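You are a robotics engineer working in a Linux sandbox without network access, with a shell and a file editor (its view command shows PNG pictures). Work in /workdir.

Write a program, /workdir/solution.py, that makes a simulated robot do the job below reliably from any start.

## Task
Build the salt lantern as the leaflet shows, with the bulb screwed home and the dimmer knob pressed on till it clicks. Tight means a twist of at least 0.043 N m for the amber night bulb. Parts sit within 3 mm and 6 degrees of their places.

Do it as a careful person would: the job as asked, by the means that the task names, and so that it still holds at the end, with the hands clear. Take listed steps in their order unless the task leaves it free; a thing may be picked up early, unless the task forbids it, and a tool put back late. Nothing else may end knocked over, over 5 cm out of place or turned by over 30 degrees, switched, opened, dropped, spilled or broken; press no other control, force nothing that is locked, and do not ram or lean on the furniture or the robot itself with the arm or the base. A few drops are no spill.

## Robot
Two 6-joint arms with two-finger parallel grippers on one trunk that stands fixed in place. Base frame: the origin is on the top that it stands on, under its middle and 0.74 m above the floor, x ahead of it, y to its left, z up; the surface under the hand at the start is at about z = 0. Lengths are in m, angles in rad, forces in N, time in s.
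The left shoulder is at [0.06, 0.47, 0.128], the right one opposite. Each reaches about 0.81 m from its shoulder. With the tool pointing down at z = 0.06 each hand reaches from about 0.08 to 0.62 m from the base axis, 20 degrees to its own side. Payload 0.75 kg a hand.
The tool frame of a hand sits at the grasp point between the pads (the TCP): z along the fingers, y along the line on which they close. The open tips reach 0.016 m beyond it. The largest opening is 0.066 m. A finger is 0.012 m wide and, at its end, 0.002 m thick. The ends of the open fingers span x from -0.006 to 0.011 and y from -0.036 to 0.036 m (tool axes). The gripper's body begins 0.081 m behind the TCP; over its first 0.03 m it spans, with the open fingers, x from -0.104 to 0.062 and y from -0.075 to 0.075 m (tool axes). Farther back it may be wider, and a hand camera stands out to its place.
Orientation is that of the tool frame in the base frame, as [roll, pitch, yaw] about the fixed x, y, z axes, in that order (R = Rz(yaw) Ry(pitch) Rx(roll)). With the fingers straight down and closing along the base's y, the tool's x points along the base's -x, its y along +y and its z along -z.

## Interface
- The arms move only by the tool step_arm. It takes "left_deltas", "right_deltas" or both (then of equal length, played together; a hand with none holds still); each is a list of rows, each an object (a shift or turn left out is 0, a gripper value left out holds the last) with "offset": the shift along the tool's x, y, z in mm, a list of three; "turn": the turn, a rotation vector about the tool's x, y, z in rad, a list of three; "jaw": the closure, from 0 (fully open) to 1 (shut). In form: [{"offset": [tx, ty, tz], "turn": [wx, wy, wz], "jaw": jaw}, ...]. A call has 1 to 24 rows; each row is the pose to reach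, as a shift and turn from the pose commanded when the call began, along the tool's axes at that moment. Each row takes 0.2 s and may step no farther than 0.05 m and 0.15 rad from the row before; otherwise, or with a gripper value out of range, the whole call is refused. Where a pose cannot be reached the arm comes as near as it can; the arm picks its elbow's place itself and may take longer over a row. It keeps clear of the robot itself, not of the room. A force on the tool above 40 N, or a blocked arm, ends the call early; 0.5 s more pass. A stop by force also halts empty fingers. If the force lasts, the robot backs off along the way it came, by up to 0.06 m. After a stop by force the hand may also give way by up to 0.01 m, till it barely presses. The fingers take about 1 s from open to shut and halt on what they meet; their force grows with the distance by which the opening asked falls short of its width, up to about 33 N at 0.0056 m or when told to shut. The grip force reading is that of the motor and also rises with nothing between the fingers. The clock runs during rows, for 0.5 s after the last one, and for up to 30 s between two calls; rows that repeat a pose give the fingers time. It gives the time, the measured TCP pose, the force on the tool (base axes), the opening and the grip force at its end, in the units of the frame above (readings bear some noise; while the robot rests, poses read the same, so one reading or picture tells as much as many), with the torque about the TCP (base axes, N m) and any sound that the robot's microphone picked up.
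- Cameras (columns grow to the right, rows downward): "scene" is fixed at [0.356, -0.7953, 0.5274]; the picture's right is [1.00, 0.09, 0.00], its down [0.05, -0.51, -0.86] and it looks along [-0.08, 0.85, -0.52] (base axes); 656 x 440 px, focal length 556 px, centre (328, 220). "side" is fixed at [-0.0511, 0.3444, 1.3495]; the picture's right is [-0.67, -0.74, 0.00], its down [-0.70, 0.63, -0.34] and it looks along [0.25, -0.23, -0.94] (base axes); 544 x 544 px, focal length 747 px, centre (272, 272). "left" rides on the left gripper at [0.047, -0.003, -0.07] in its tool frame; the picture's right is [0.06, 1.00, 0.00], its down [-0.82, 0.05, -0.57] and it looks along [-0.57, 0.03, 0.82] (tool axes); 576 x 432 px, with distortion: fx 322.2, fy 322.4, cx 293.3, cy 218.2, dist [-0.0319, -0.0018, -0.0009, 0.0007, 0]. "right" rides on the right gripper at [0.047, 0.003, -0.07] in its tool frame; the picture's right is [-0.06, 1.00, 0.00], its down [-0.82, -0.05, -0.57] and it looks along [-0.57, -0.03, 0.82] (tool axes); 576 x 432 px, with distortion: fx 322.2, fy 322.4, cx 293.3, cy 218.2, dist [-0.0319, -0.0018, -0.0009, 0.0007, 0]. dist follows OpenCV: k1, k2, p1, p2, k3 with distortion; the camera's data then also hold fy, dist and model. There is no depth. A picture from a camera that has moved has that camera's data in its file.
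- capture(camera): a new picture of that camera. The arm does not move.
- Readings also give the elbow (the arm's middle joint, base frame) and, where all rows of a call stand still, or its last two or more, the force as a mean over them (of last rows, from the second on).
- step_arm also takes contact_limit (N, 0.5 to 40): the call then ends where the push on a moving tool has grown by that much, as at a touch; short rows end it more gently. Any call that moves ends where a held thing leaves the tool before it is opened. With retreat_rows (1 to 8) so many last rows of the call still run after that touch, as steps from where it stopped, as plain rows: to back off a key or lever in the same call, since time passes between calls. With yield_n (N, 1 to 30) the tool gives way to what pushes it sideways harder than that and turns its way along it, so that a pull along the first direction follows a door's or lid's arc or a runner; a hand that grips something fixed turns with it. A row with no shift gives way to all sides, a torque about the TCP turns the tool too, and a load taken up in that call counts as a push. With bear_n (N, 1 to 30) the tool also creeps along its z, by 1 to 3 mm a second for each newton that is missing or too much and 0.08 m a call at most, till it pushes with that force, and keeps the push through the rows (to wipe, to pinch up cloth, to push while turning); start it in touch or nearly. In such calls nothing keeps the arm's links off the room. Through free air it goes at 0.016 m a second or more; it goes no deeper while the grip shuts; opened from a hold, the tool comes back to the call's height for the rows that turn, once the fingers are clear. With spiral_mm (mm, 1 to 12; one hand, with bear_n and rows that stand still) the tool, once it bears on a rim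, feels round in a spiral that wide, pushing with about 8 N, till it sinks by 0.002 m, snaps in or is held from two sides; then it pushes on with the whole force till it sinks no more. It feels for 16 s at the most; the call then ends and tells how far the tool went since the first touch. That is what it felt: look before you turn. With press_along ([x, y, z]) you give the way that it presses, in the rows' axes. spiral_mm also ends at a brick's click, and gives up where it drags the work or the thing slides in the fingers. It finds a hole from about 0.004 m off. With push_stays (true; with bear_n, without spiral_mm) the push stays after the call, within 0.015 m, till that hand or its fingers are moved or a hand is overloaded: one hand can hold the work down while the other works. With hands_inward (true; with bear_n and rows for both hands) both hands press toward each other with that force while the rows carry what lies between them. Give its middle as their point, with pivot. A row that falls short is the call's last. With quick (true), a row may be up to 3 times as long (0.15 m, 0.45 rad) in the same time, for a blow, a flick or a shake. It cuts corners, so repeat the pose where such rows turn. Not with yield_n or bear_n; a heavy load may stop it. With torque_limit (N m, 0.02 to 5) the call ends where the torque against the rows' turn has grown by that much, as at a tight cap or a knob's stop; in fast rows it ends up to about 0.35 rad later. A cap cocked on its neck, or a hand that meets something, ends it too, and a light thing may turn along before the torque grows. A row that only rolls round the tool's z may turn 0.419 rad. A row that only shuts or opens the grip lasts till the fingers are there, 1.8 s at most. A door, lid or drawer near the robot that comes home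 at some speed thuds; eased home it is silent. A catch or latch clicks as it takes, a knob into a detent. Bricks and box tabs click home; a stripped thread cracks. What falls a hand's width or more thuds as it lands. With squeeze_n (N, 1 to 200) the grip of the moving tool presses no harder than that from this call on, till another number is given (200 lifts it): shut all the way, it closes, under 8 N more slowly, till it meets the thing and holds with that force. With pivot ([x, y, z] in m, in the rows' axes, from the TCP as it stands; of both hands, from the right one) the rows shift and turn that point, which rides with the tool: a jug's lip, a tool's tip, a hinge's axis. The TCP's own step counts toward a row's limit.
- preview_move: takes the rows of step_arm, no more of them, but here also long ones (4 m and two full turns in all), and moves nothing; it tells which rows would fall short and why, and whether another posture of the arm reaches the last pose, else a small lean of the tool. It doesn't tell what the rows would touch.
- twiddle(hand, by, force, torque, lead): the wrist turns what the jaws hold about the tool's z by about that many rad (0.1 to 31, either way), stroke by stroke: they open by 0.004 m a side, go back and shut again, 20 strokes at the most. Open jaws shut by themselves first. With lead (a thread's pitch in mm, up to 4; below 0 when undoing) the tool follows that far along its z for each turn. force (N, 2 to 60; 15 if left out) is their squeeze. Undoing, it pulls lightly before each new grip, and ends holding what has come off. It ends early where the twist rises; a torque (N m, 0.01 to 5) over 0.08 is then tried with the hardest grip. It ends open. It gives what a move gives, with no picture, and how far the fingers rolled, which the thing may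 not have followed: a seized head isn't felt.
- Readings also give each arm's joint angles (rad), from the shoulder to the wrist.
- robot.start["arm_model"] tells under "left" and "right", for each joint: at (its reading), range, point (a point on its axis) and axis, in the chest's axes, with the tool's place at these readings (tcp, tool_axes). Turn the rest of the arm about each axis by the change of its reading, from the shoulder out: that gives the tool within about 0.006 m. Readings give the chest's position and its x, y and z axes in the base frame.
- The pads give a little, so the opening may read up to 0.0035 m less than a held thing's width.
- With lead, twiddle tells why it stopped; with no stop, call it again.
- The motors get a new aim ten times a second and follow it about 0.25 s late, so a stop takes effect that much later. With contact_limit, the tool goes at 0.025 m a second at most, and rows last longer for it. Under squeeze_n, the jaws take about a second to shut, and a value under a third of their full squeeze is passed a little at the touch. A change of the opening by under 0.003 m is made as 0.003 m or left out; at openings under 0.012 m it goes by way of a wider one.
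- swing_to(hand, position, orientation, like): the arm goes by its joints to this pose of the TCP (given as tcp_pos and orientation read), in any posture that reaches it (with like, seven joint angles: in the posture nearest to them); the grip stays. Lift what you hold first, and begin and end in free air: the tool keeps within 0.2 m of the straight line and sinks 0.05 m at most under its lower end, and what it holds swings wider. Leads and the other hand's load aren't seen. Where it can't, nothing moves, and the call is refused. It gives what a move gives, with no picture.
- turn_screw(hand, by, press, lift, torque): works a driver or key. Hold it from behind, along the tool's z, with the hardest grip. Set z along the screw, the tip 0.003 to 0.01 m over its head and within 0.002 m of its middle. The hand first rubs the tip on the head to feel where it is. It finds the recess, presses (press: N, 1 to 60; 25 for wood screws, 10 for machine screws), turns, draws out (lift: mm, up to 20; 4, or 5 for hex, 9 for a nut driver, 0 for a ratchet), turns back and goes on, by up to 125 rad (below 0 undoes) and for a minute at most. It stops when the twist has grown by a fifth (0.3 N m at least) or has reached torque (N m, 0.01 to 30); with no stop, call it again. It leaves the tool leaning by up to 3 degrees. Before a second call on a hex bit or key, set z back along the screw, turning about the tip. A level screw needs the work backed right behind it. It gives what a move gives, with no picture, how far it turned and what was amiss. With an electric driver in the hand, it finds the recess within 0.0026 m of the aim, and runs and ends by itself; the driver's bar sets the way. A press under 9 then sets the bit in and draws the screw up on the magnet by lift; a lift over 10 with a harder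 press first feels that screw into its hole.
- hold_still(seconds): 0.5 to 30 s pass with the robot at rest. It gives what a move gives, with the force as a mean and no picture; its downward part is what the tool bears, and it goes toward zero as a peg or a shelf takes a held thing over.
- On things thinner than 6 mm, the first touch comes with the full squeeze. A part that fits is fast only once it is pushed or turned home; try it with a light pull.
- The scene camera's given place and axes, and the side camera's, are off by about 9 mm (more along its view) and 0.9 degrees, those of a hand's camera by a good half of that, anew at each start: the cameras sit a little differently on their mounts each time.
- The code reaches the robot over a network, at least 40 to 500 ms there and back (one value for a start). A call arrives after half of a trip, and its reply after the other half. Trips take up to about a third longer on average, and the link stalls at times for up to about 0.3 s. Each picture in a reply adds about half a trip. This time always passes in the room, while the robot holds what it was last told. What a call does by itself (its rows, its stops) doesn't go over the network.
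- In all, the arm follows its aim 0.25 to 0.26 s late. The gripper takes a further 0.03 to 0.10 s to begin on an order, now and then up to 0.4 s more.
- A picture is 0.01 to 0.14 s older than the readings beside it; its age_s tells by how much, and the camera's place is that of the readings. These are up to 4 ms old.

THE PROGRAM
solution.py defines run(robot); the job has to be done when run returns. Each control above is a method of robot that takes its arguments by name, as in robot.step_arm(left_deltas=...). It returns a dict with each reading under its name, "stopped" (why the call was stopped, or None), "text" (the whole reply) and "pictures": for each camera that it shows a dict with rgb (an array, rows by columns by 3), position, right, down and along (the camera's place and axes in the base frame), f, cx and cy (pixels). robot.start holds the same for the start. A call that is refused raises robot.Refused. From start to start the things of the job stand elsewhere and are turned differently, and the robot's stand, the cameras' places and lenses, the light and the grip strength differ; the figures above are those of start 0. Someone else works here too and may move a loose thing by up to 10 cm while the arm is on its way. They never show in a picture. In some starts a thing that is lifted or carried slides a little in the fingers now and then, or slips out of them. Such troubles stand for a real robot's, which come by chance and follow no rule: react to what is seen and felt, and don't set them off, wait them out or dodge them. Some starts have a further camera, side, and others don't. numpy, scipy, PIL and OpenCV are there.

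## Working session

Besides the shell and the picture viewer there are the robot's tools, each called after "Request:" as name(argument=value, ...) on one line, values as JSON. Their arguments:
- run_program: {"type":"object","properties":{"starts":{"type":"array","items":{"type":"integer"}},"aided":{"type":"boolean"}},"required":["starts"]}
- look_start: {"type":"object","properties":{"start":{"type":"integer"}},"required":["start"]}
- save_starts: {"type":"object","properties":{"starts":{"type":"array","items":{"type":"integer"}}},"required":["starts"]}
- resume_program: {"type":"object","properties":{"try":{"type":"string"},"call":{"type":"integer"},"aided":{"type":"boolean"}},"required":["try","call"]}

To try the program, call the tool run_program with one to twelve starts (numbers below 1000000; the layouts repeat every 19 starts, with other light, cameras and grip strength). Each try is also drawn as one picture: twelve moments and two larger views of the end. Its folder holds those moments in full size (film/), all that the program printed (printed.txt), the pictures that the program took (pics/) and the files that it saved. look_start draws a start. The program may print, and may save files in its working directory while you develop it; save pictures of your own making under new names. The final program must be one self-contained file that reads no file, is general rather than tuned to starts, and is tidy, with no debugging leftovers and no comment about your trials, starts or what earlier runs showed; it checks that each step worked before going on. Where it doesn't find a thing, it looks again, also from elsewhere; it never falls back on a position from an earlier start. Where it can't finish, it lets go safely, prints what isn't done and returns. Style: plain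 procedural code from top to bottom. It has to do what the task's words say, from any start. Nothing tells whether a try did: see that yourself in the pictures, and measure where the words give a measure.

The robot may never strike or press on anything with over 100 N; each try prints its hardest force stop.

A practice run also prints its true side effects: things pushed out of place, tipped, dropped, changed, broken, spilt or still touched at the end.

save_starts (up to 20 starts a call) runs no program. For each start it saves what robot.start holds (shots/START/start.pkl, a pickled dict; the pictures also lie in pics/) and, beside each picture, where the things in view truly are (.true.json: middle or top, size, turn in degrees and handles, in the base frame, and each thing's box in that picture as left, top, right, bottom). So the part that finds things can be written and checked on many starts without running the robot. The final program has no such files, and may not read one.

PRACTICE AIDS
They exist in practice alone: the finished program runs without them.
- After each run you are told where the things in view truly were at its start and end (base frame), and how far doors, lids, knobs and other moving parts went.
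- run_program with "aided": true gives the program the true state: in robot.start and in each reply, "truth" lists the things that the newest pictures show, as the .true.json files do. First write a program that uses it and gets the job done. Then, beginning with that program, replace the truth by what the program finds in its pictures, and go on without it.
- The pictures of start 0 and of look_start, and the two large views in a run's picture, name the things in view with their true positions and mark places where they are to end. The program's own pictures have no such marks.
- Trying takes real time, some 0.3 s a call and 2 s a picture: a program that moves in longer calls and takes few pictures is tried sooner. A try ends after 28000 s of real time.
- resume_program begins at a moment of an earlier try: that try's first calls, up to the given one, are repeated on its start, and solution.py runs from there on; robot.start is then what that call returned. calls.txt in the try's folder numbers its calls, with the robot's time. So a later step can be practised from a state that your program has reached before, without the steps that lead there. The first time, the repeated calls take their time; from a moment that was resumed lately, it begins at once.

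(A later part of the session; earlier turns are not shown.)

```bash
cd /workdir && cat src/f_see.py
```

```text
# ---------------------------------------------------------------- the hands' cameras

def finger_shape(side):
    """The edges of a finger that its own camera sees; y counts from the pad's face."""
    tip, near, far, inner, outer = MM * np.array([(7.42, 2.21, 16), (7.42, 0, 16), (-2.32, 0, 16), (-26.12, 6.61, -50),
                                                  (14.79, 17.69, -20)]) * (1, side, 1)
    face = unit((1, 0, -1))
    return shape([edge(tip, outer, face, face, 0.1 * MM), edge(near, far, face, face, 0.1 * MM)[6:36:3],
                  edge(far, inner, face, face, 0.1 * MM)])


def fit_mount(shots, given):
    """Finds the camera's place on the hand from the outlines of the fingers in (view, gap) shots."""
    scene = {'mount': frame(given, doubt_of(3, 5.5, 0.4, 0.4))}
    for k, (_, gap) in enumerate(shots):
        scene[f'eye {k}'] = frame(np.eye(4), parent='mount')
        for side in (-1, 1):
            scene[f'finger {k} {side}'] = {**frame(shift(y=side * gap / 2), form=finger_shape(side)), 'only in': f'eye {k}'}
    views = {f'eye {k}': {**view, 'blind': np.zeros_like(view['blind'])} for k, (view, _) in enumerate(shots)}
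    best = (0, given)
    offsets = np.column_stack(grid_of((0, -4, 4), (0, -4, 4), (0, -7, 7))) * MM
    for offset in offsets[np.argsort(np.linalg.norm(offsets, axis=1))]:
        scene['mount']['at'] = given @ pose(offset)
        fit(scene, views, (14, 6, 3))
        support = np.mean([f['support'] for f in scene.values() if f['form'] is not None])
        best = max(best, (support, scene['mount']['at']), key=lambda pair: pair[0])
        if support > 0.85:
            break
    return best


def mask_fingers(view, mount, gap):
    outline = MM * np.array([(-30.4, 7.8, -62), (-2.3, 0, 16), (7.4, 0, 16), (7.4, 2.2, 16), (14.8, 17.7, -20),
                             (17, 19, -21), (17, 75, -21)]) + (0, gap / 2, 0)
    mask = np.zeros_like(view['blind'])
    for side in (-1, 1):
        pixels = project(view, apply(inv(mount), outline * (1, side, 1)))
        beyond = view['centre'][0] + 900 * side
        pixels = np.vstack([pixels, (beyond, pixels[-1, 1]), (beyond, 900), (pixels[0, 0], 900)])
        cv2.fillPoly(mask, [np.rint(pixels).astype(np.int32)], 1)
    view['blind'] = cv2.dilate(mask, np.ones((9, 9), np.uint8))
    return view


def take_view(job, hand):
    arm, reply = job[hand], listen(job, job['robot'].capture(camera=hand))
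    arm['view'] = mask_fingers(make_view(reply['pictures'][hand]), arm['mount'], arm['gap'])
    return arm['view']


# ---------------------------------------------------------------- looking

def copy_of(scene):
    return {name: dict(f) for name, f in scene.items()}


def evidence(f):
    """How much speaks for a fitted frame: its edge points that found a step, less some of those that did not."""
    return f['count'] * (f['support'] - 0.35)


def locate_hand(job, hand, view):
    """Finds the hand's camera among the known things and corrects the fix by it."""
    age_fix(job, hand)
    place_arms(job)
    eye, doubt = hand + ' eye', tool_doubt(job, hand)
    base = copy_of(job['scene'])
    for name, f in base.items():
        if chain(base, name)[-1] in HANDS or not f.get('landmark'):
            f.update(use=0, doubt=np.zeros(6))
    base[hand]['doubt'] = np.maximum(2 * doubt, doubt_of(3, 3, 1, 1))
    span = int(2.5 * view['focal'][0] * (doubt[3:5].max() + doubt[:2].max() / 0.25))
    best = None
    for wide in (False, True):
        guesses = [np.eye(4)]
        if wide or span > 8:
            guesses = camera_guesses(base, eye, view, int(np.clip(span, 18, 48)), np.clip(3 * doubt[5], 1.5 * DEG, 7 * DEG),
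                                     0.007 * wide)
        for guess in guesses:
            scene = copy_of(base)
            scene[hand]['at'] = world_of(base, eye) @ guess @ inv(base[eye]['at'])
            fit(scene, {eye: view}, (12, 6, 3) if wide or span > 8 else (7, 3))
            if best is None or evidence(scene[eye]) > evidence(best[eye]):
                best = scene
            if best[eye]['support'] > 0.8:
                break
        if best[eye]['support'] > 0.72 or best[eye]['count'] < 40:
            break
    if best[eye]['support'] < 0.58 or best[eye]['count'] < 40:
        return False
    sighting = inv(best['board']['at']) @ best[hand]['at'], best[hand]['spread']
    if correct_fix(job, hand, *sighting):
        return True
    if best[eye]['support'] < 0.75 or best[eye]['count'] < 200:
        return False
    job['spread'][FIX_OF[hand], FIX_OF[hand]] += np.diag(0.3 * ARM_DOUBT) ** 2
    return correct_fix(job, hand, *sighting)


def is_held(f):
    return f['parent'] in HANDS and f['form'] is not None


def slip_doubt(kind):
    """How far a held part may shift along and about the tool's axes. The dome can roll every way between the pads."""
    sizes = {'tile': (1.5, 0.1, 1.5, 0.2, 2, 0.2), 'dome': (1.5, 0.4, 1.5, 4, 5, 4)}.get(kind, (1.5, 0.4, 1.5, 0.8, 2, 0.8))
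    return np.array(sizes) * (MM, MM, MM, DEG, DEG, DEG)


def slid(kind, gripped, at):
    """The nearest to this pose in the hand that a held part can reach by sliding and swinging along the pads."""
    is_free = slip_doubt(kind) > (MM, MM, MM, DEG, DEG, DEG)
    return pose(PAD) @ nudge(is_free * six_of(pose(-PAD) @ at @ inv(gripped) @ pose(PAD))) @ pose(-PAD) @ gripped


def unsunk(kind, at):
    """This pose of a part, raised if it would else reach into the table."""
    solids, slope = SHAPES[kind]['solids'], np.abs(at[2, :3])
    down = np.where(solids[:, 6] > 0, solids[:, 3] * np.hypot(*slope[:2]) + solids[:, 5] * slope[2], solids[:, 3:6] @ slope)
    return shift(z=max(0, (down - apply(at, solids[:, :3])[:, 2]).max())) @ at


def refit(job, views, reaches=(6, 3)):
    """Fits all things to these pictures. A thing that is in sight but not where it was is marked 'missing'.
    A held thing may have slid along the pads; its 'carried' pose also takes up the error of the hand's own."""
    place_arms(job)
    scene = copy_of(job['scene'])
    for hand in HANDS:
        scene[hand]['doubt'] = tool_doubt(job, hand)
    for name, f in job['scene'].items():
        if is_held(f):
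            pads, on_pads = f['parent'] + ' pads', pose(-PAD) @ f['gripped']
            guess = slid(kind_of(name), f['gripped'], f['at']) @ inv(on_pads)
            scene[pads] = {**frame(guess, slip_doubt(kind_of(name)), parent=f['parent']), 'at': f['at'] @ inv(on_pads)}
            scene[name].update(parent=pads, at=on_pads, doubt=np.zeros(6))
    fit(scene, views, reaches)
    for name, f in job['scene'].items():
        if f['use'] and f['form'] is not None:
            new = scene[name]
            f.update(count=new['count'], support=new['support'], spread=new['spread'])
            if new['count'] < 12:
                continue
            f['missing'] = new['support'] < 0.45
            if (f['doubt'].any() or is_held(f)) and not f['missing']:
                at = inv(world_of(scene, f['parent'])) @ world_of(scene, name)
                at = unsunk(kind_of(name), at) if name in PARTS and f['parent'] == 'board' else at
                f.update(at=at, guess=at, carried=inv(world_of(job['scene'], f['parent'])) @ world_of(scene, name),
                         doubt=np.minimum(f['doubt'], np.maximum(2 * np.sqrt(np.diag(new['spread'])), f['least'])))


def try_poses(job, views, name, poses, doubt, reaches=(10, 5, 3)):
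    """Fits one thing from each of these poses (in the world's axes). Gives the fitted frames, best first."""
    base = copy_of(job['scene'])
    for other, f in base.items():
        f.update(use=f['use'] * (name in chain(base, other)), doubt=np.zeros(6))
    parent = base[name]['parent'] if name in base else 'board'
    tries = []
    for at in poses:
        scene = {**copy_of(base), name: frame(inv(world_of(base, parent)) @ at, doubt, SHAPES[kind_of(name)], parent)}
        fit(scene, views, reaches)
        tries.append(scene[name])
    return sorted(tries, key=evidence, reverse=True)


def likely_poses(job, views, name, poses, count, slack=5):
    """Of many poses near the first, those at which a thing's edges lie best on the edges of the pictures."""
    scene = {n: {**f, 'use': 0} for n, f in job['scene'].items()}
    scene[name] = frame(poses[0], form=SHAPES[kind_of(name)])
    scores = np.zeros(len(poses))
    for eye, view in views.items():
        back = inv(world_of(scene, eye))
        points, tangents = outline_of(scene[name]['form'], apply(inv(back @ poses[0]), np.zeros(3)))
        clear = ~hidden_by(scene[name]['form']['solids'], points, apply(inv(back @ poses[0]), np.zeros(3)), -0.3 * MM)
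        points, tangents = (rows[clear][::clear.sum() // 120 + 1] for rows in (points, tangents))
        pixels = project(view, apply(back @ poses, points))
        way = project(view, apply(back @ poses, points + 0.1 * MM * tangents)) - pixels
        scores += edge_score(view, pixels, way[..., ::-1] * (1, -1), slack)
    marks = apply(poses, SHAPES[kind_of(name)]['solids'][0, :3] + SHAPES[kind_of(name)]['solids'][0, 3:6] * np.array([[1], [-1]]))
    return poses[best_few(scores, marks.reshape(-1, 6), 0.003, count)]


def follow_slip(job, views, name):
    """Finds a held thing anew if it has slid or swung between the pads."""
    f, kind = job['scene'][name], kind_of(name)
    place_arms(job)
    at, doubt, reaches = f['at'], doubt_of(2, 2, 1.5, 1.5), (6, 3)
    best = try_poses(job, views, name, [world_of(job['scene'], name)], doubt, reaches)[0]
    if kind == 'dome':
        doubt, reaches = doubt_of(2, 2, 5, 0), (10, 6, 3)
    for enough, swings in ((0.8, (-24, 25, 1.2)), (0.55, (-100, 101, 2))):
        if best['support'] > enough or best['count'] < 12:
            break
        x, z, swing = grid_of(*[np.r_[0, np.arange(*span)] for span in ((-9, 10, 1.5), (-8, 22, 1.5), swings)])
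        slips = pose(np.c_[x, 0 * x, z] * MM + PAD, spun(swing * DEG, 1)) @ pose(-PAD)
        poses = job['scene'][f['parent']]['at'] @ slips @ at
        found = try_poses(job, views, name, [poses[0], *likely_poses(job, views, name, poses, 6)], doubt, reaches)[0]
        if evidence(found) > evidence(best) + 5 and found['support'] > 0.55:
            best, f['at'] = found, slid(kind, f['gripped'], found['at'])


def check_ends(job, views):
    """The bulb's glass looks much the same from both ends. If its cap tells otherwise, its pose is turned round."""
    f, at = job['scene']['bulb'], world_of(job['scene'], 'bulb')
    same, other = (try_poses(job, views, 'bulb', [each @ shift(z=z * MM) for z in (0, -3, 3)], doubt_of(2, 3, 2, 0), (10, 6, 3))[0]
                   for each in (at, at @ END_FOR_END))
    if other['support'] > max(0.75, same['support'] + 0.08) and evidence(other) > evidence(same) + 6:
        f.update({key: other['at'] for key in ('at', 'guess', 'gripped', 'carried')}, missing=False)
        raise Setback('the bulb is the other way round')


def look(job, *hands):
    views = {hand + ' eye': take_view(job, hand) for hand in hands}
    for hand in hands:
        job[hand]['located'] = locate_hand(job, hand, views[hand + ' eye'])
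    trusted = {hand + ' eye': views[hand + ' eye'] for hand in hands if job[hand]['located'] or hand == hands[0]}
    if held_part(job):
        follow_slip(job, trusted, held_part(job))
    refit(job, trusted)
    return views


def put(job, name, at, doubt, parent='board', least=None, landmark=False):
    """Enters a thing in the scene. Its doubt never sinks under the least, since it may shift between pictures."""
    job['scene'][name] = {**frame(at, doubt, SHAPES[kind_of(name)], parent), 'landmark': landmark, 'missing': False,
                          'least': np.zeros(6) + (doubt if least is None else least), 'count': 0, 'support': 0.0,
                          'carried': at, 'gripped': at}


def share_seen(job, hand, camera, spots):
    """The share of the spots that this hand's camera would see from that pose."""
    view, scene = job[hand]['view'], job['scene']
    seen = apply(inv(camera), spots)
    keep = in_sight(view, project(view, seen), 15) & (seen[:, 2] > 0.03)
    for name, f in scene.items():
        if f['form'] is not None and not f.get('missing') and kind_of(chain(scene, name)[-1]) != hand:
            back = inv(world_of(scene, name))
            keep[keep] = ~hidden_by(f['form']['solids'], apply(back, spots[keep]), apply(back, camera[:3, 3]), -MM)
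    return keep.mean()


def go_to_look(job, hand, spots, distances, heights, bearings=None, avoid=()):
    """Takes the hand to where its camera sees most of the spots. Distances, heights (angles above the level) and
    bearings (of the line of sight) are listed best first; avoid lists camera places that were tried before."""
    spots = np.atleast_2d(spots)
    arm = job[hand]
    around = np.arange(-9, 9) * 20 * DEG
    far, high, bearing, roll = grid_of(distances, heights, around if bearings is None else bearings, around)
    cost = sum(0.25 * np.argmax(values[:, None] == np.array(listed), 1) for values, listed in ((far, distances), (high, heights)))
    axes = spun(bearing, 2) @ spun(np.pi / 2 + high, 1) @ spun(roll, 2)
    cameras = pose(spots.mean(0) - far[:, None] * axes[:, :, 2], axes @ spun(-0.27, 0))
    q = joints_to(job, hand, cameras @ inv(arm['mount']))
    cost = cost + strain_of(q) + 0.12 * np.abs(q - arm['q']).sum(1)
    for place in avoid:
        cost += 3 * (np.linalg.norm(cameras[:, :3, 3] - place, axis=1) < 0.5 * far)
    solids, balls = obstacles(job, hand), np.vstack([hand_balls(arm['gap']), load_balls(job, hand)])
    good = []
    for i in np.argsort(cost)[:500]:
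        if not np.isfinite(cost[i]) or (len(good) > 2 and cost[i] > sorted(good)[1][0]):
            break
        if clearances(job, hand, q[i], solids, balls)[0] > 0.02:
            good.append((cost[i] + 5 * (1 - share_seen(job, hand, cameras[i], spots)), i))
    return any(travel(job, hand, q[i]) for _, i in sorted(good)[:3])


# ---------------------------------------------------------------- finding the board and the plinth

def top_marks(form, highest=1.0, most=150):
    rows = form['edges']
    rows = rows[(rows[:, 8] > 0.9) & (rows[:, 2] <= highest)]
    return rows[::len(rows) // most + 1]


def stock_board(job, at):
    job['fix'][48:] = at[0, 3], at[1, 3], yaw_of(at)
    job['scene']['sides']['at'] = shift(y=at[1, 3])
    put(job, 'board', at, 0.0, None, landmark=True)
    for k, place in enumerate(POSTS_AT):
        put(job, f'post {k}', shift(*place, MAT_TOP), doubt_of(1, 0, 0.15, 1.5), least=doubt_of(0.3, 0, 0.1, 0.5), landmark=True)
    for k, place in enumerate(TILES_AT):
        put(job, f'tile {k}', shift(*place, MAT_TOP), doubt_of(1, 0, 0.15, 0.7), least=doubt_of(0.3, 0, 0.1, 0.3), landmark=True)
    put(job, 'roof', shift(*ROOF_AT), doubt_of(1.5, 0, 0, 1), least=doubt_of(0.5, 0, 0, 0.3), landmark=True)


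def find_board(job, hand, view):
    eye, tries = hand + ' eye', []
    camera = world_of(job['scene'], eye)
    for at in search(view, camera, top_marks(SHAPES['board'], most=400), 0.0, np.arange(-12, 13, 2) * DEG,
                     (0.2, 0.48, -0.22, 0.28), 6, 5):
        trial = {**job, 'scene': copy_of(job['scene']), 'fix': job['fix'].copy()}
        del trial['scene']['unknown']
        stock_board(trial, at)
        scene = trial['scene']
        scene[hand]['doubt'] = doubt_of(15, 15, 4, 4)
        uses = {name: f['use'] for name, f in scene.items()}
        for reaches, low_only in (((14, 8), True), ((12, 6, 3), False)):
            for name, f in scene.items():
                f['use'] = uses[name] * (name == 'board' or not low_only)
            fit(scene, {eye: view}, reaches)
        tries.append(scene)
        if scene[eye]['support'] > 0.75 and scene[eye]['count'] > 300:
            break
    scene = max(tries, key=lambda s: evidence(s[eye]))
    if scene[eye]['support'] < 0.6 or scene[eye]['count'] < 200:
        return False
    del job['scene']['unknown']
    stock_board(job, scene['board']['at'])
    correct_fix(job, hand, inv(scene['board']['at']) @ scene[hand]['at'], scene[hand]['spread'])
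    place_arms(job)
    return True


def find_plinth(job, hand, view):
    poses = search(view, world_of(job['scene'], hand + ' eye'), top_marks(SHAPES['plinth'], 0.01), MAT_TOP + PLINTH_HIGH,
                   np.arange(0, 360, 3) * DEG, (0.12, 0.52, -0.25, 0.32), 6)
    views, doubt = {hand + ' eye': view}, doubt_of(6, 0, 0, 4)
    at = job['scene']['board']['at'] @ try_poses(job, views, 'plinth', poses, doubt)[0]['at']
    best, second = try_poses(job, views, 'plinth', [at @ turn(z=k * np.pi / 2) for k in range(4)], doubt, (4, 3))[:2]
    if best['support'] < 0.65 or best['count'] < 110 or evidence(best) < evidence(second) + 15:
        return False
    put(job, 'plinth', best['at'], doubt_of(1.2, 0, 0, 0.6), landmark=True)
    return True


def new_job(robot):
    job = {'robot': robot, 'dice': np.random.default_rng(0), 'fix': np.zeros(51), 'last seen': {}, 'built': {},
           'watched from': {}, 'looked from': [], 'failed grips': [], 'meant for': 0,
           'clicked': False, 'tight': False, 'jammed': False,
           'spread': np.diag(np.r_[ARM_DOUBT, ARM_DOUBT, 0.1, 0.1, 0.2] ** 2),
           'scene': {'room': frame(np.eye(4), form=room_shape(), use=0),
                     'sides': frame(shift(y=-0.05), form=sides_shape(), use=0),
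                     'unknown': frame(np.eye(4), use=0, form=shape(solids=[block(0.3, 0, 0.6, 1.0, 0, 0.14),
                                                                           block(0.72, 0, 0.4, 0.9, 0, 0.27)]))}}
    for hand in HANDS:
        view = make_view(robot.start['pictures'][hand])
        mount = inv(read_tool(robot.start, hand)) @ view['given']
        job[hand] = {'located': False, 'given mount': mount, 'mount': mount, 'view': view}
    take_in(job, robot.start)
    for hand in HANDS:
        job[hand]['seen at'] = job[hand]['q']
        lose_aim(job, hand)
    return job


def park(job, hand):
    side = np.sign(SHOULDER[hand][1])
    goal = joints_of(hand, pose((0.32, 0.45 * side, 0.27), spun(170 * DEG, 1)))
    return np.abs(goal - job[hand]['q']).max() < 0.1 or travel(job, hand, goal)


def on_board(job, *points):
    return apply(job['scene']['board']['at'], np.array(points, float))


def calibrate_camera(job, hand):
    arm, shots = job[hand], []
    for gap in (0.024, WIDEST):
        set_jaw(job, hand, gap)
        shots.append((take_view(job, hand), arm['gap']))
    support, arm['mount'] = fit_mount(shots, arm['given mount'])
    mask_fingers(arm['view'], arm['mount'], arm['gap'])
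    place_arms(job)
    return support > 0.75
```

```bash
cd /workdir && cat src/i_handle.py
```

```text
# ---------------------------------------------------------------- taking

SQUEEZE = {'bulb': 15}


def is_aloft(f):
    """Whether a part is being handed over."""
    return f['least'][2] > 2 * MM


def find_close(job, views, name):
    """Finds a part that is a few millimetres from where it was thought to be."""
    f, kind = job['scene'][name], kind_of(name)
    at = world_of(job['scene'], name)
    aloft = is_aloft(f)
    steps = np.r_[0, np.arange(-10.5, 11, 1.5) if aloft else np.arange(-21, 22, 1.5)] * MM
    yaws = np.r_[0, np.arange(-40, 41, 5)] if kind == 'bulb' else np.r_[0, np.arange(-9, 10, 1.5)] * (kind not in LOOSE)
    x, y, z, yaw = grid_of(steps, steps, steps if aloft else [0.0], [0.0] if aloft or not yaws.any() else yaws * DEG)
    middle = apply(at, SHAPES[kind]['solids'][0, :3])
    poses = likely_poses(job, views, name, pose(middle) @ flat(x, y, z, yaw) @ pose(-middle) @ at, 5)
    best = try_poses(job, views, name, [at, *poses], np.maximum(f['doubt'], (f['least'] > 0) * doubt_of(2, 1, 1, 1)), (6, 3))[0]
    if best['support'] > 0.6 and best['count'] > 25:
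        f.update(at=best['at'], guess=best['at'], missing=False, support=best['support'])


def eye_up(job, name, *hands):
    """Looks at a thing, and makes sure that it is where it was or close by."""
    views = look(job, *hands)
    f = job['scene'][name]
    if f['support'] < 0.72 and f['count'] > (60 if name == 'plinth' else 11):
        find_close(job, views, name)
        demand(not f['missing'], f'the {kind_of(name)} is not where it was')
    return views


def draw_back(job, hand, gap, distance, upward=0.0):
    """Opens the fingers and draws the hand back along them."""
    set_jaw(job, hand, min(WIDEST, gap))
    tool = true_tool(job, hand)
    slide(job, hand, pose(distance * unit(upward * UP - tool[:3, 2])) @ tool, 0.006)


def pick_up(job, name, hand, hold):
    """Takes a part with this grip (in its own axes)."""
    scene, kind = job['scene'], kind_of(name)
    back = depth_of(kind, hold) + 0.012
    job['failed grips'].append(world_of(scene, name) @ hold)
    set_jaw(job, hand, OPENING[kind])
    far, near = (joints_to(job, hand, world_of(scene, name) @ hold @ shift(z=-back - more)) for more in (0.018, 0.004))
    demand(travel(job, hand, far if np.isfinite(strain_of(far)) else near), f'there is no way to the {kind}')
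    views = eye_up(job, name, hand)
    if kind == 'bulb' and not is_aloft(scene[name]):
        check_ends(job, views)
    for _ in range(2):
        slide(job, hand, world_of(scene, name) @ hold @ shift(z=-back), 0.004)
        eye_up(job, name, hand)
        target = world_of(scene, name) @ hold
        aside = np.linalg.norm(apply(inv(target), true_tool(job, hand)[:3, 3])[:2])
        if aside < 0.004:
            break
    demand(aside < 0.01, f'the hand does not get in line with the {kind}')
    scene[name]['missing'] = scene[name]['count'] > 30 and scene[name]['support'] < 0.68
    demand(not scene[name]['missing'], f'what lies there does not look like the {kind}')
    arrived = glide(job, hand, joints_to(job, hand, np.array([target @ shift(z=-d) for d in (back - 0.008, back / 2, 0)])),
                    0.004, free=False)
    off = apply(inv(true_tool(job, hand)) @ target, PAD) - PAD
    if arrived and np.linalg.norm(off) < 0.007:
        set_jaw(job, hand, 0.0, squeeze_n=SQUEEZE.get(kind, 200))
        send(job, hand, [job[hand]['aim']] * 3)
        if abs(job[hand]['gap'] + 0.0015 - WIDTH[kind]) < 0.004:
            put(job, name, pose(off * (1, 0, 1)) @ inv(hold), 0.0, hand)
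            scene[name]['width'], job['failed grips'] = job[hand]['gap'], []
            return
    draw_back(job, hand, OPENING[kind], back)
    raise Setback(f'the fingers did not get hold of the {kind}')


def lift(job, hand, rise, stride=0.006):
    return slide(job, hand, shift(z=rise) @ true_tool(job, hand), stride)


def held_at(job, name):
    f = job['scene'][name]
    return true_tool(job, f['parent']) @ f['carried']


def hand_over(job, name, seats, rise):
    """Passes a held part to the other hand, for a grip that suits one of the seats."""
    scene, kind = job['scene'], kind_of(name)
    held = scene[name]
    giver, taker = held['parent'], OTHER[held['parent']]
    _, _, tool, hold = plan_passing(job, name, [(0.0, giver, inv(held['at']))], seats, rise)
    demand(tool is not None and park(job, taker) and travel(job, giver, joints_to(job, giver, tool)),
           f'the {kind} cannot be handed over')
    views = look(job, giver)
    if kind == 'bulb':
        check_ends(job, views)
    put(job, name, inv(scene['board']['at']) @ held_at(job, name), doubt_of(2.5, 2.5, 1.5, 0 if kind in LOOSE else 1.5))
    try:
        pick_up(job, name, taker, hold)
    except Setback:
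        scene[name] = held
        raise
    draw_back(job, giver, OPENING[kind], depth_of(kind, inv(held['at'])) + 0.035)
    look(job, taker)
    park(job, giver)


# ---------------------------------------------------------------- placing
# For each kind: the depths under the rim that its foot is brought to on its way in, and the depth that proves it in.

ENTRY = {'knob': ((-2, 1, 4), 1.8), 'reflector': ((-2, 3, 8), 4), 'bulb': ((-2, 2, 6), 2.5), 'post': ((-1, 6, 10), 6.5),
         'tile': ((-2, 3, 8), 4), 'roof': ((-2, 3, 8), 4), 'dome': ((-2, 3, 7), 4)}
ASIDES = MM * np.array([(0, 0), (0, 0), (1, 0), (-1, 0), (0, 1), (0, -1)])


def joints_for(job, name, poses):
    """The readings at which the held part has these poses, in the plinth's axes."""
    f = job['scene'][name]
    return joints_to(job, f['parent'], world_of(job['scene'], 'plinth') @ np.array(poses) @ inv(f['carried']))


def carry(job, name, poses, stride=0.0015, **options):
    return glide(job, job['scene'][name]['parent'], joints_for(job, name, poses), stride, **options)


def off_seat(job, name, seat):
    """Where the held part is, in its seat's axes."""
    return six_of(inv(world_of(job['scene'], 'plinth') @ seat) @ held_at(job, name))


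def rim_of(kind):
    """Points, in a part's axes, around where it first meets what takes it."""
    half = {'tile': (0.008, 0.046), 'roof': (0.074, 0.074), 'reflector': (0.027, 0.027), 'dome': (0.027, 0.027)}.get(kind, (0.015, 0.015))
    return np.array([(a * half[0], b * half[1], z) for a, b in CORNERS for z in (0.0, 0.008)])


def watch(job, name, spots):
    """Brings the free hand's camera to see the spots from across the line of sight of the working hand's."""
    hand = job['scene'][name]['parent']
    sight = spots.mean(0) - world_of(job['scene'], hand + ' eye')[:3, 3]
    angles = np.array((30, 45, 60, 120, 135, 150) if kind_of(name) == 'tile' else (30, 50, 70, 90, 110, 130, 150))
    avoid = job['watched from'].setdefault(name, [])
    go_to_look(job, OTHER[hand], spots, (0.20, 0.24, 0.29), np.array([30, 38, 22, 48]) * DEG,
               np.arctan2(sight[1], sight[0]) + np.r_[angles, -angles] * DEG, avoid)
    avoid.append(world_of(job['scene'], OTHER[hand] + ' eye')[:3, 3])


def way_in(kind, toward, depths):
    """A part's poses, in its seat's axes, with its lowest point at these depths (mm) under the rim that takes it.
    It leans toward the shoulder and rights itself as it sinks, which keeps every joint moving one way. A post goes in
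    corner first and is drawn into that corner of its hole."""
    depths, entry = np.array(depths, float), seats_of(kind)[1]
    if kind == 'post':
        corner = np.sign(toward) * (1, 1, 0)
        lean = np.interp(depths, (-24, -1, 6, 11, 14), (20, 14, 9.5, 3, 0)) * DEG
        inside = np.interp(depths, (-1, 6, 10, 14), (4, -3, -2, 0.6)) * MM
        return np.array([pose((0.0136 - u) * corner + (entry - d * MM) * UP, rot(a * unit(np.cross(UP, corner))))
                         @ pose(-0.013 * corner) for d, a, u in zip(depths, lean, inside)])
    axis = spun(30 * DEG, 2) @ unit(np.cross(UP, toward))
    return np.array([pose((entry - d * MM) * UP, rot((ENTRY[kind][0][-1] - d) * 0.2 * DEG * axis)) for d in depths])


def depth_in(job, name, seat):
    """How far the held part is under the rim: a post with its lowest corner, a tile and the roof with their highest."""
    kind = kind_of(name)
    half = {'post': (0.013, 0.013), 'tile': (0, 0.043), 'roof': (POST_REACH, POST_REACH)}.get(kind, (0, 0))
    heights = apply(nudge(off_seat(job, name, seat)), np.c_[np.array(CORNERS) * half, np.zeros(4)])[:, 2]
    return seats_of(kind)[1] - (heights.min() if kind == 'post' else heights.max())


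def choose_lean(job, name, seat):
    """The way, in the seat's axes, that the part is best leant on its way in."""
    hand, kind = job['scene'][name]['parent'], kind_of(name)
    toward = unit(apply(inv(world_of(job['scene'], 'plinth') @ seat), SHOULDER[hand]) * (1, 1, 0))
    solids, balls = fixed_obstacles(job, hand, name), hand_balls(job[hand]['gap'])
    options = []
    for angle in (0, 45, -45, 90, -90, 135, -135, 180):
        q = joints_for(job, name, seat @ way_in(kind, spun(angle * DEG, 2) @ toward, (-20, -8, 3, ENTRY[kind][0][-1])))
        room = clearances(job, hand, q, solids, balls).min()
        options.append((min(strain_of(q).max(), 50) + abs(angle) / 60 + 4 * max(0, 1 - room / 0.009) ** 2, angle))
    return spun(min(options)[1] * DEG, 2) @ toward


def on_posts(job, kind, seat):
    """A tile's or the roof's seat, moved to where the tops of its posts really are."""
    if kind not in ('tile', 'roof'):
        return seat
    tops = np.array([[apply(at, POST_HIGH * UP)[:2] @ (1, 1j) for at in (seats_of('post', k)[0][0], job['scene'][name]['at'])]
                     for (other, k), name in job['built'].items() if other == 'post'])
    meant, real = tops[np.abs(tops[:, 0] - seat[:2, 3] @ (1, 1j)) < 0.08].T
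    yaw = np.angle(((real - real.mean()) * (meant - meant.mean()).conj()).sum())
    return flat(real.mean().real, real.mean().imag, 0.0, yaw) @ shift(-meant.mean().real, -meant.mean().imag) @ seat


def enter(job, name, seat, toward, aside):
    """Tries once to bring the held part's foot into its seat; tells whether it went in."""
    f, kind = job['scene'][name], kind_of(name)
    hand, (depths, enough) = f['parent'], ENTRY[kind]
    for _ in range(3):
        hover = on_posts(job, kind, seat) @ shift(*aside) @ way_in(kind, toward, (-20, -8))
        carry(job, name, hover[:1], 0.006)
        carry(job, name, hover[1:])
        eye_up(job, 'plinth', hand, OTHER[hand])
        demand(not f['missing'], f'the {kind} is not seen in the hand')
        goal = on_posts(job, kind, seat) @ shift(*aside)
        off = off_seat(job, name, goal @ way_in(kind, toward, [-8])[0])
        if np.linalg.norm(off[:2]) < (0.004 if kind == 'post' else 0.002) and abs(off[2]) < 0.005 and np.linalg.norm(off[3:]) < 2.5 * DEG:
            break
    demand(np.linalg.norm(off[:3]) < 0.008, f'the {kind} cannot be brought over its place')
    carry(job, name, goal @ way_in(kind, toward, depths), free=False, rest=2)
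    look(job, hand, OTHER[hand])
    return not f['missing'] and depth_in(job, name, seat) > enough * MM


def lower(job, name, seat):
    """Lowers the entered part, upright, on to its seat; tells whether it got there."""
    start = off_seat(job, name, seat)[2]
    if start > 0.016:
        heights = np.linspace(start, 0.008, int(start / 0.02) + 2)[1:]
        if not carry(job, name, [seat @ shift(z=z) for z in heights], 0.003, free=False, contact_limit=16):
            return False
    return carry(job, name, [seat @ shift(z=-0.001)], 0.002, free=False, rest=2)


def draw_out(job, name, seat):
    """Lifts the held part clear of the rim."""
    hand = job['scene'][name]['parent']
    lift(job, hand, max(0, seats_of(kind_of(name))[1] - off_seat(job, name, seat)[2]) + 0.012, 0.003)
    if job[hand]['lost']:
        lift(job, hand, 0.02)
        renew_aim(job, hand)


def insert(job, name, seat):
    """Brings the held part into its seat, and keeps hold of it."""
    scene, kind = job['scene'], kind_of(name)
    hand, entry = scene[name]['parent'], seats_of(kind)[1]
    toward = choose_lean(job, name, seat)
    park(job, OTHER[hand])
    demand(travel(job, hand, joints_for(job, name, seat @ way_in(kind, toward, [-22]))[0]), f'there is no way to carry the {kind}')
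    watch(job, name, apply(world_of(scene, 'plinth') @ seat @ shift(z=entry + MM), rim_of(kind)))
    for aside in ASIDES:
        if enter(job, name, seat, toward, aside):
            if kind == 'bulb':
                carry(job, name, [seat @ shift(z=entry - 0.008)], free=False)
                return
            if lower(job, name, on_posts(job, kind, seat)) or (kind == 'knob' and job['clicked']):
                look(job, hand, OTHER[hand])
                if off_seat(job, name, seat)[2] < (0.005 if kind != 'tile' else 0.008):
                    return
        draw_out(job, name, seat)
        demand(plan_seat(job, name, world_of(scene, 'plinth') @ seat[None], entry + 0.012)[1] is not None,
               f'the {kind} has swung in the fingers')
    raise Setback(f'the {kind} does not go in')


def let_go(job, name, at, parent='plinth'):
    """Leaves the held part at this pose."""
    f, kind = job['scene'][name], kind_of(name)
    put(job, name, at, doubt_of(1, 2, 1, 0 if kind in LOOSE else 1), parent, doubt_of(0.4, 0.4, 0.3, 0.3))
    draw_back(job, f['parent'], WIDTH[kind] + 0.014, depth_of(kind, inv(f['at'])) + 0.015, 1.0)


def unbuild(job, name):
    """Takes a part for loose again, where it is."""
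    scene = job['scene']
    job['built'] = {seat: other for seat, other in job['built'].items() if other != name}
    job['clicked'] &= name != 'knob'
    missing = scene[name]['missing']
    put(job, name, inv(scene['board']['at']) @ world_of(scene, name), doubt_of(2, 2, 2, 0 if name in LOOSE else 2),
        least=doubt_of(2, 1, 2, 0 if name in LOOSE else 2))
    scene[name]['missing'] = missing


def free_places(job, hand, reach):
    """Level places on the mat and the table with this much room round them."""
    solids = obstacles(job, hand)
    places = []
    for point in on_board(job, *np.column_stack(grid_of(np.arange(-0.26, 0.12, 0.025), np.arange(-0.38, 0.39, 0.025), [0.0]))):
        level, inside = level_at(job, point)
        if reach < abs(inside) < 0.5 and depth_to(solids[solids[:, 2] + solids[:, 14] > 0.01], point[None] + 0.015 * UP)[0] > reach + 0.05:
            places.append(point + level * UP)
    return np.reshape(places, (-1, 3))


def set_aside(job, name):
    """Puts the held part down on a free place, if possible the right way up."""
    scene, kind = job['scene'], kind_of(name)
    hand = scene[name]['parent']
    places = free_places(job, hand, {'post': 0.03, 'tile': 0.05, 'roof': 0.09}.get(kind, 0.025))
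    rests = np.array([spin @ rest @ roll for rest in RESTS[kind] for spin in ROUND[::2]
                      for roll in (spins_of(kind)[::3] if abs(rest[2, 2]) < 0.5 else ROUND[:1])])
    poses = (pose(places)[:, None] @ rests).reshape(-1, 4, 4)
    tools = shift(z=0.003) @ poses @ inv(scene[name]['at'])
    costs = (reach_cost(job, hand, tools, 0.03) + 6 * np.abs(poses[:, 2, 2] - RESTS[kind][0][2, 2])
             + 20 * np.linalg.norm(poses[:, :2, 3] - (0.27, 0.25 * np.sign(SHOULDER[hand][1])), axis=1) + 3 * (1 + tools[:, 2, 2]))
    costs[np.argsort(costs)[600:]] = np.inf
    _, i = cheapest_clear(job, hand, tools, costs, 0.03, fixed_obstacles(job, hand, name), hand_balls(OPENING[kind]))
    demand(i is not None and park(job, OTHER[hand]) and travel(job, hand, joints_to(job, hand, shift(z=0.03) @ tools[i])),
           f'there is no place to put the {kind} down')
    look(job, hand)
    down = inv(world_of(scene, 'plinth')) @ np.array([shift(z=z) @ poses[i] for z in (0.008, -0.001)])
    carry(job, name, down, 0.003, free=False, rest=2)
    let_go(job, name, inv(scene['board']['at']) @ poses[i], 'board')
    unbuild(job, name)
```

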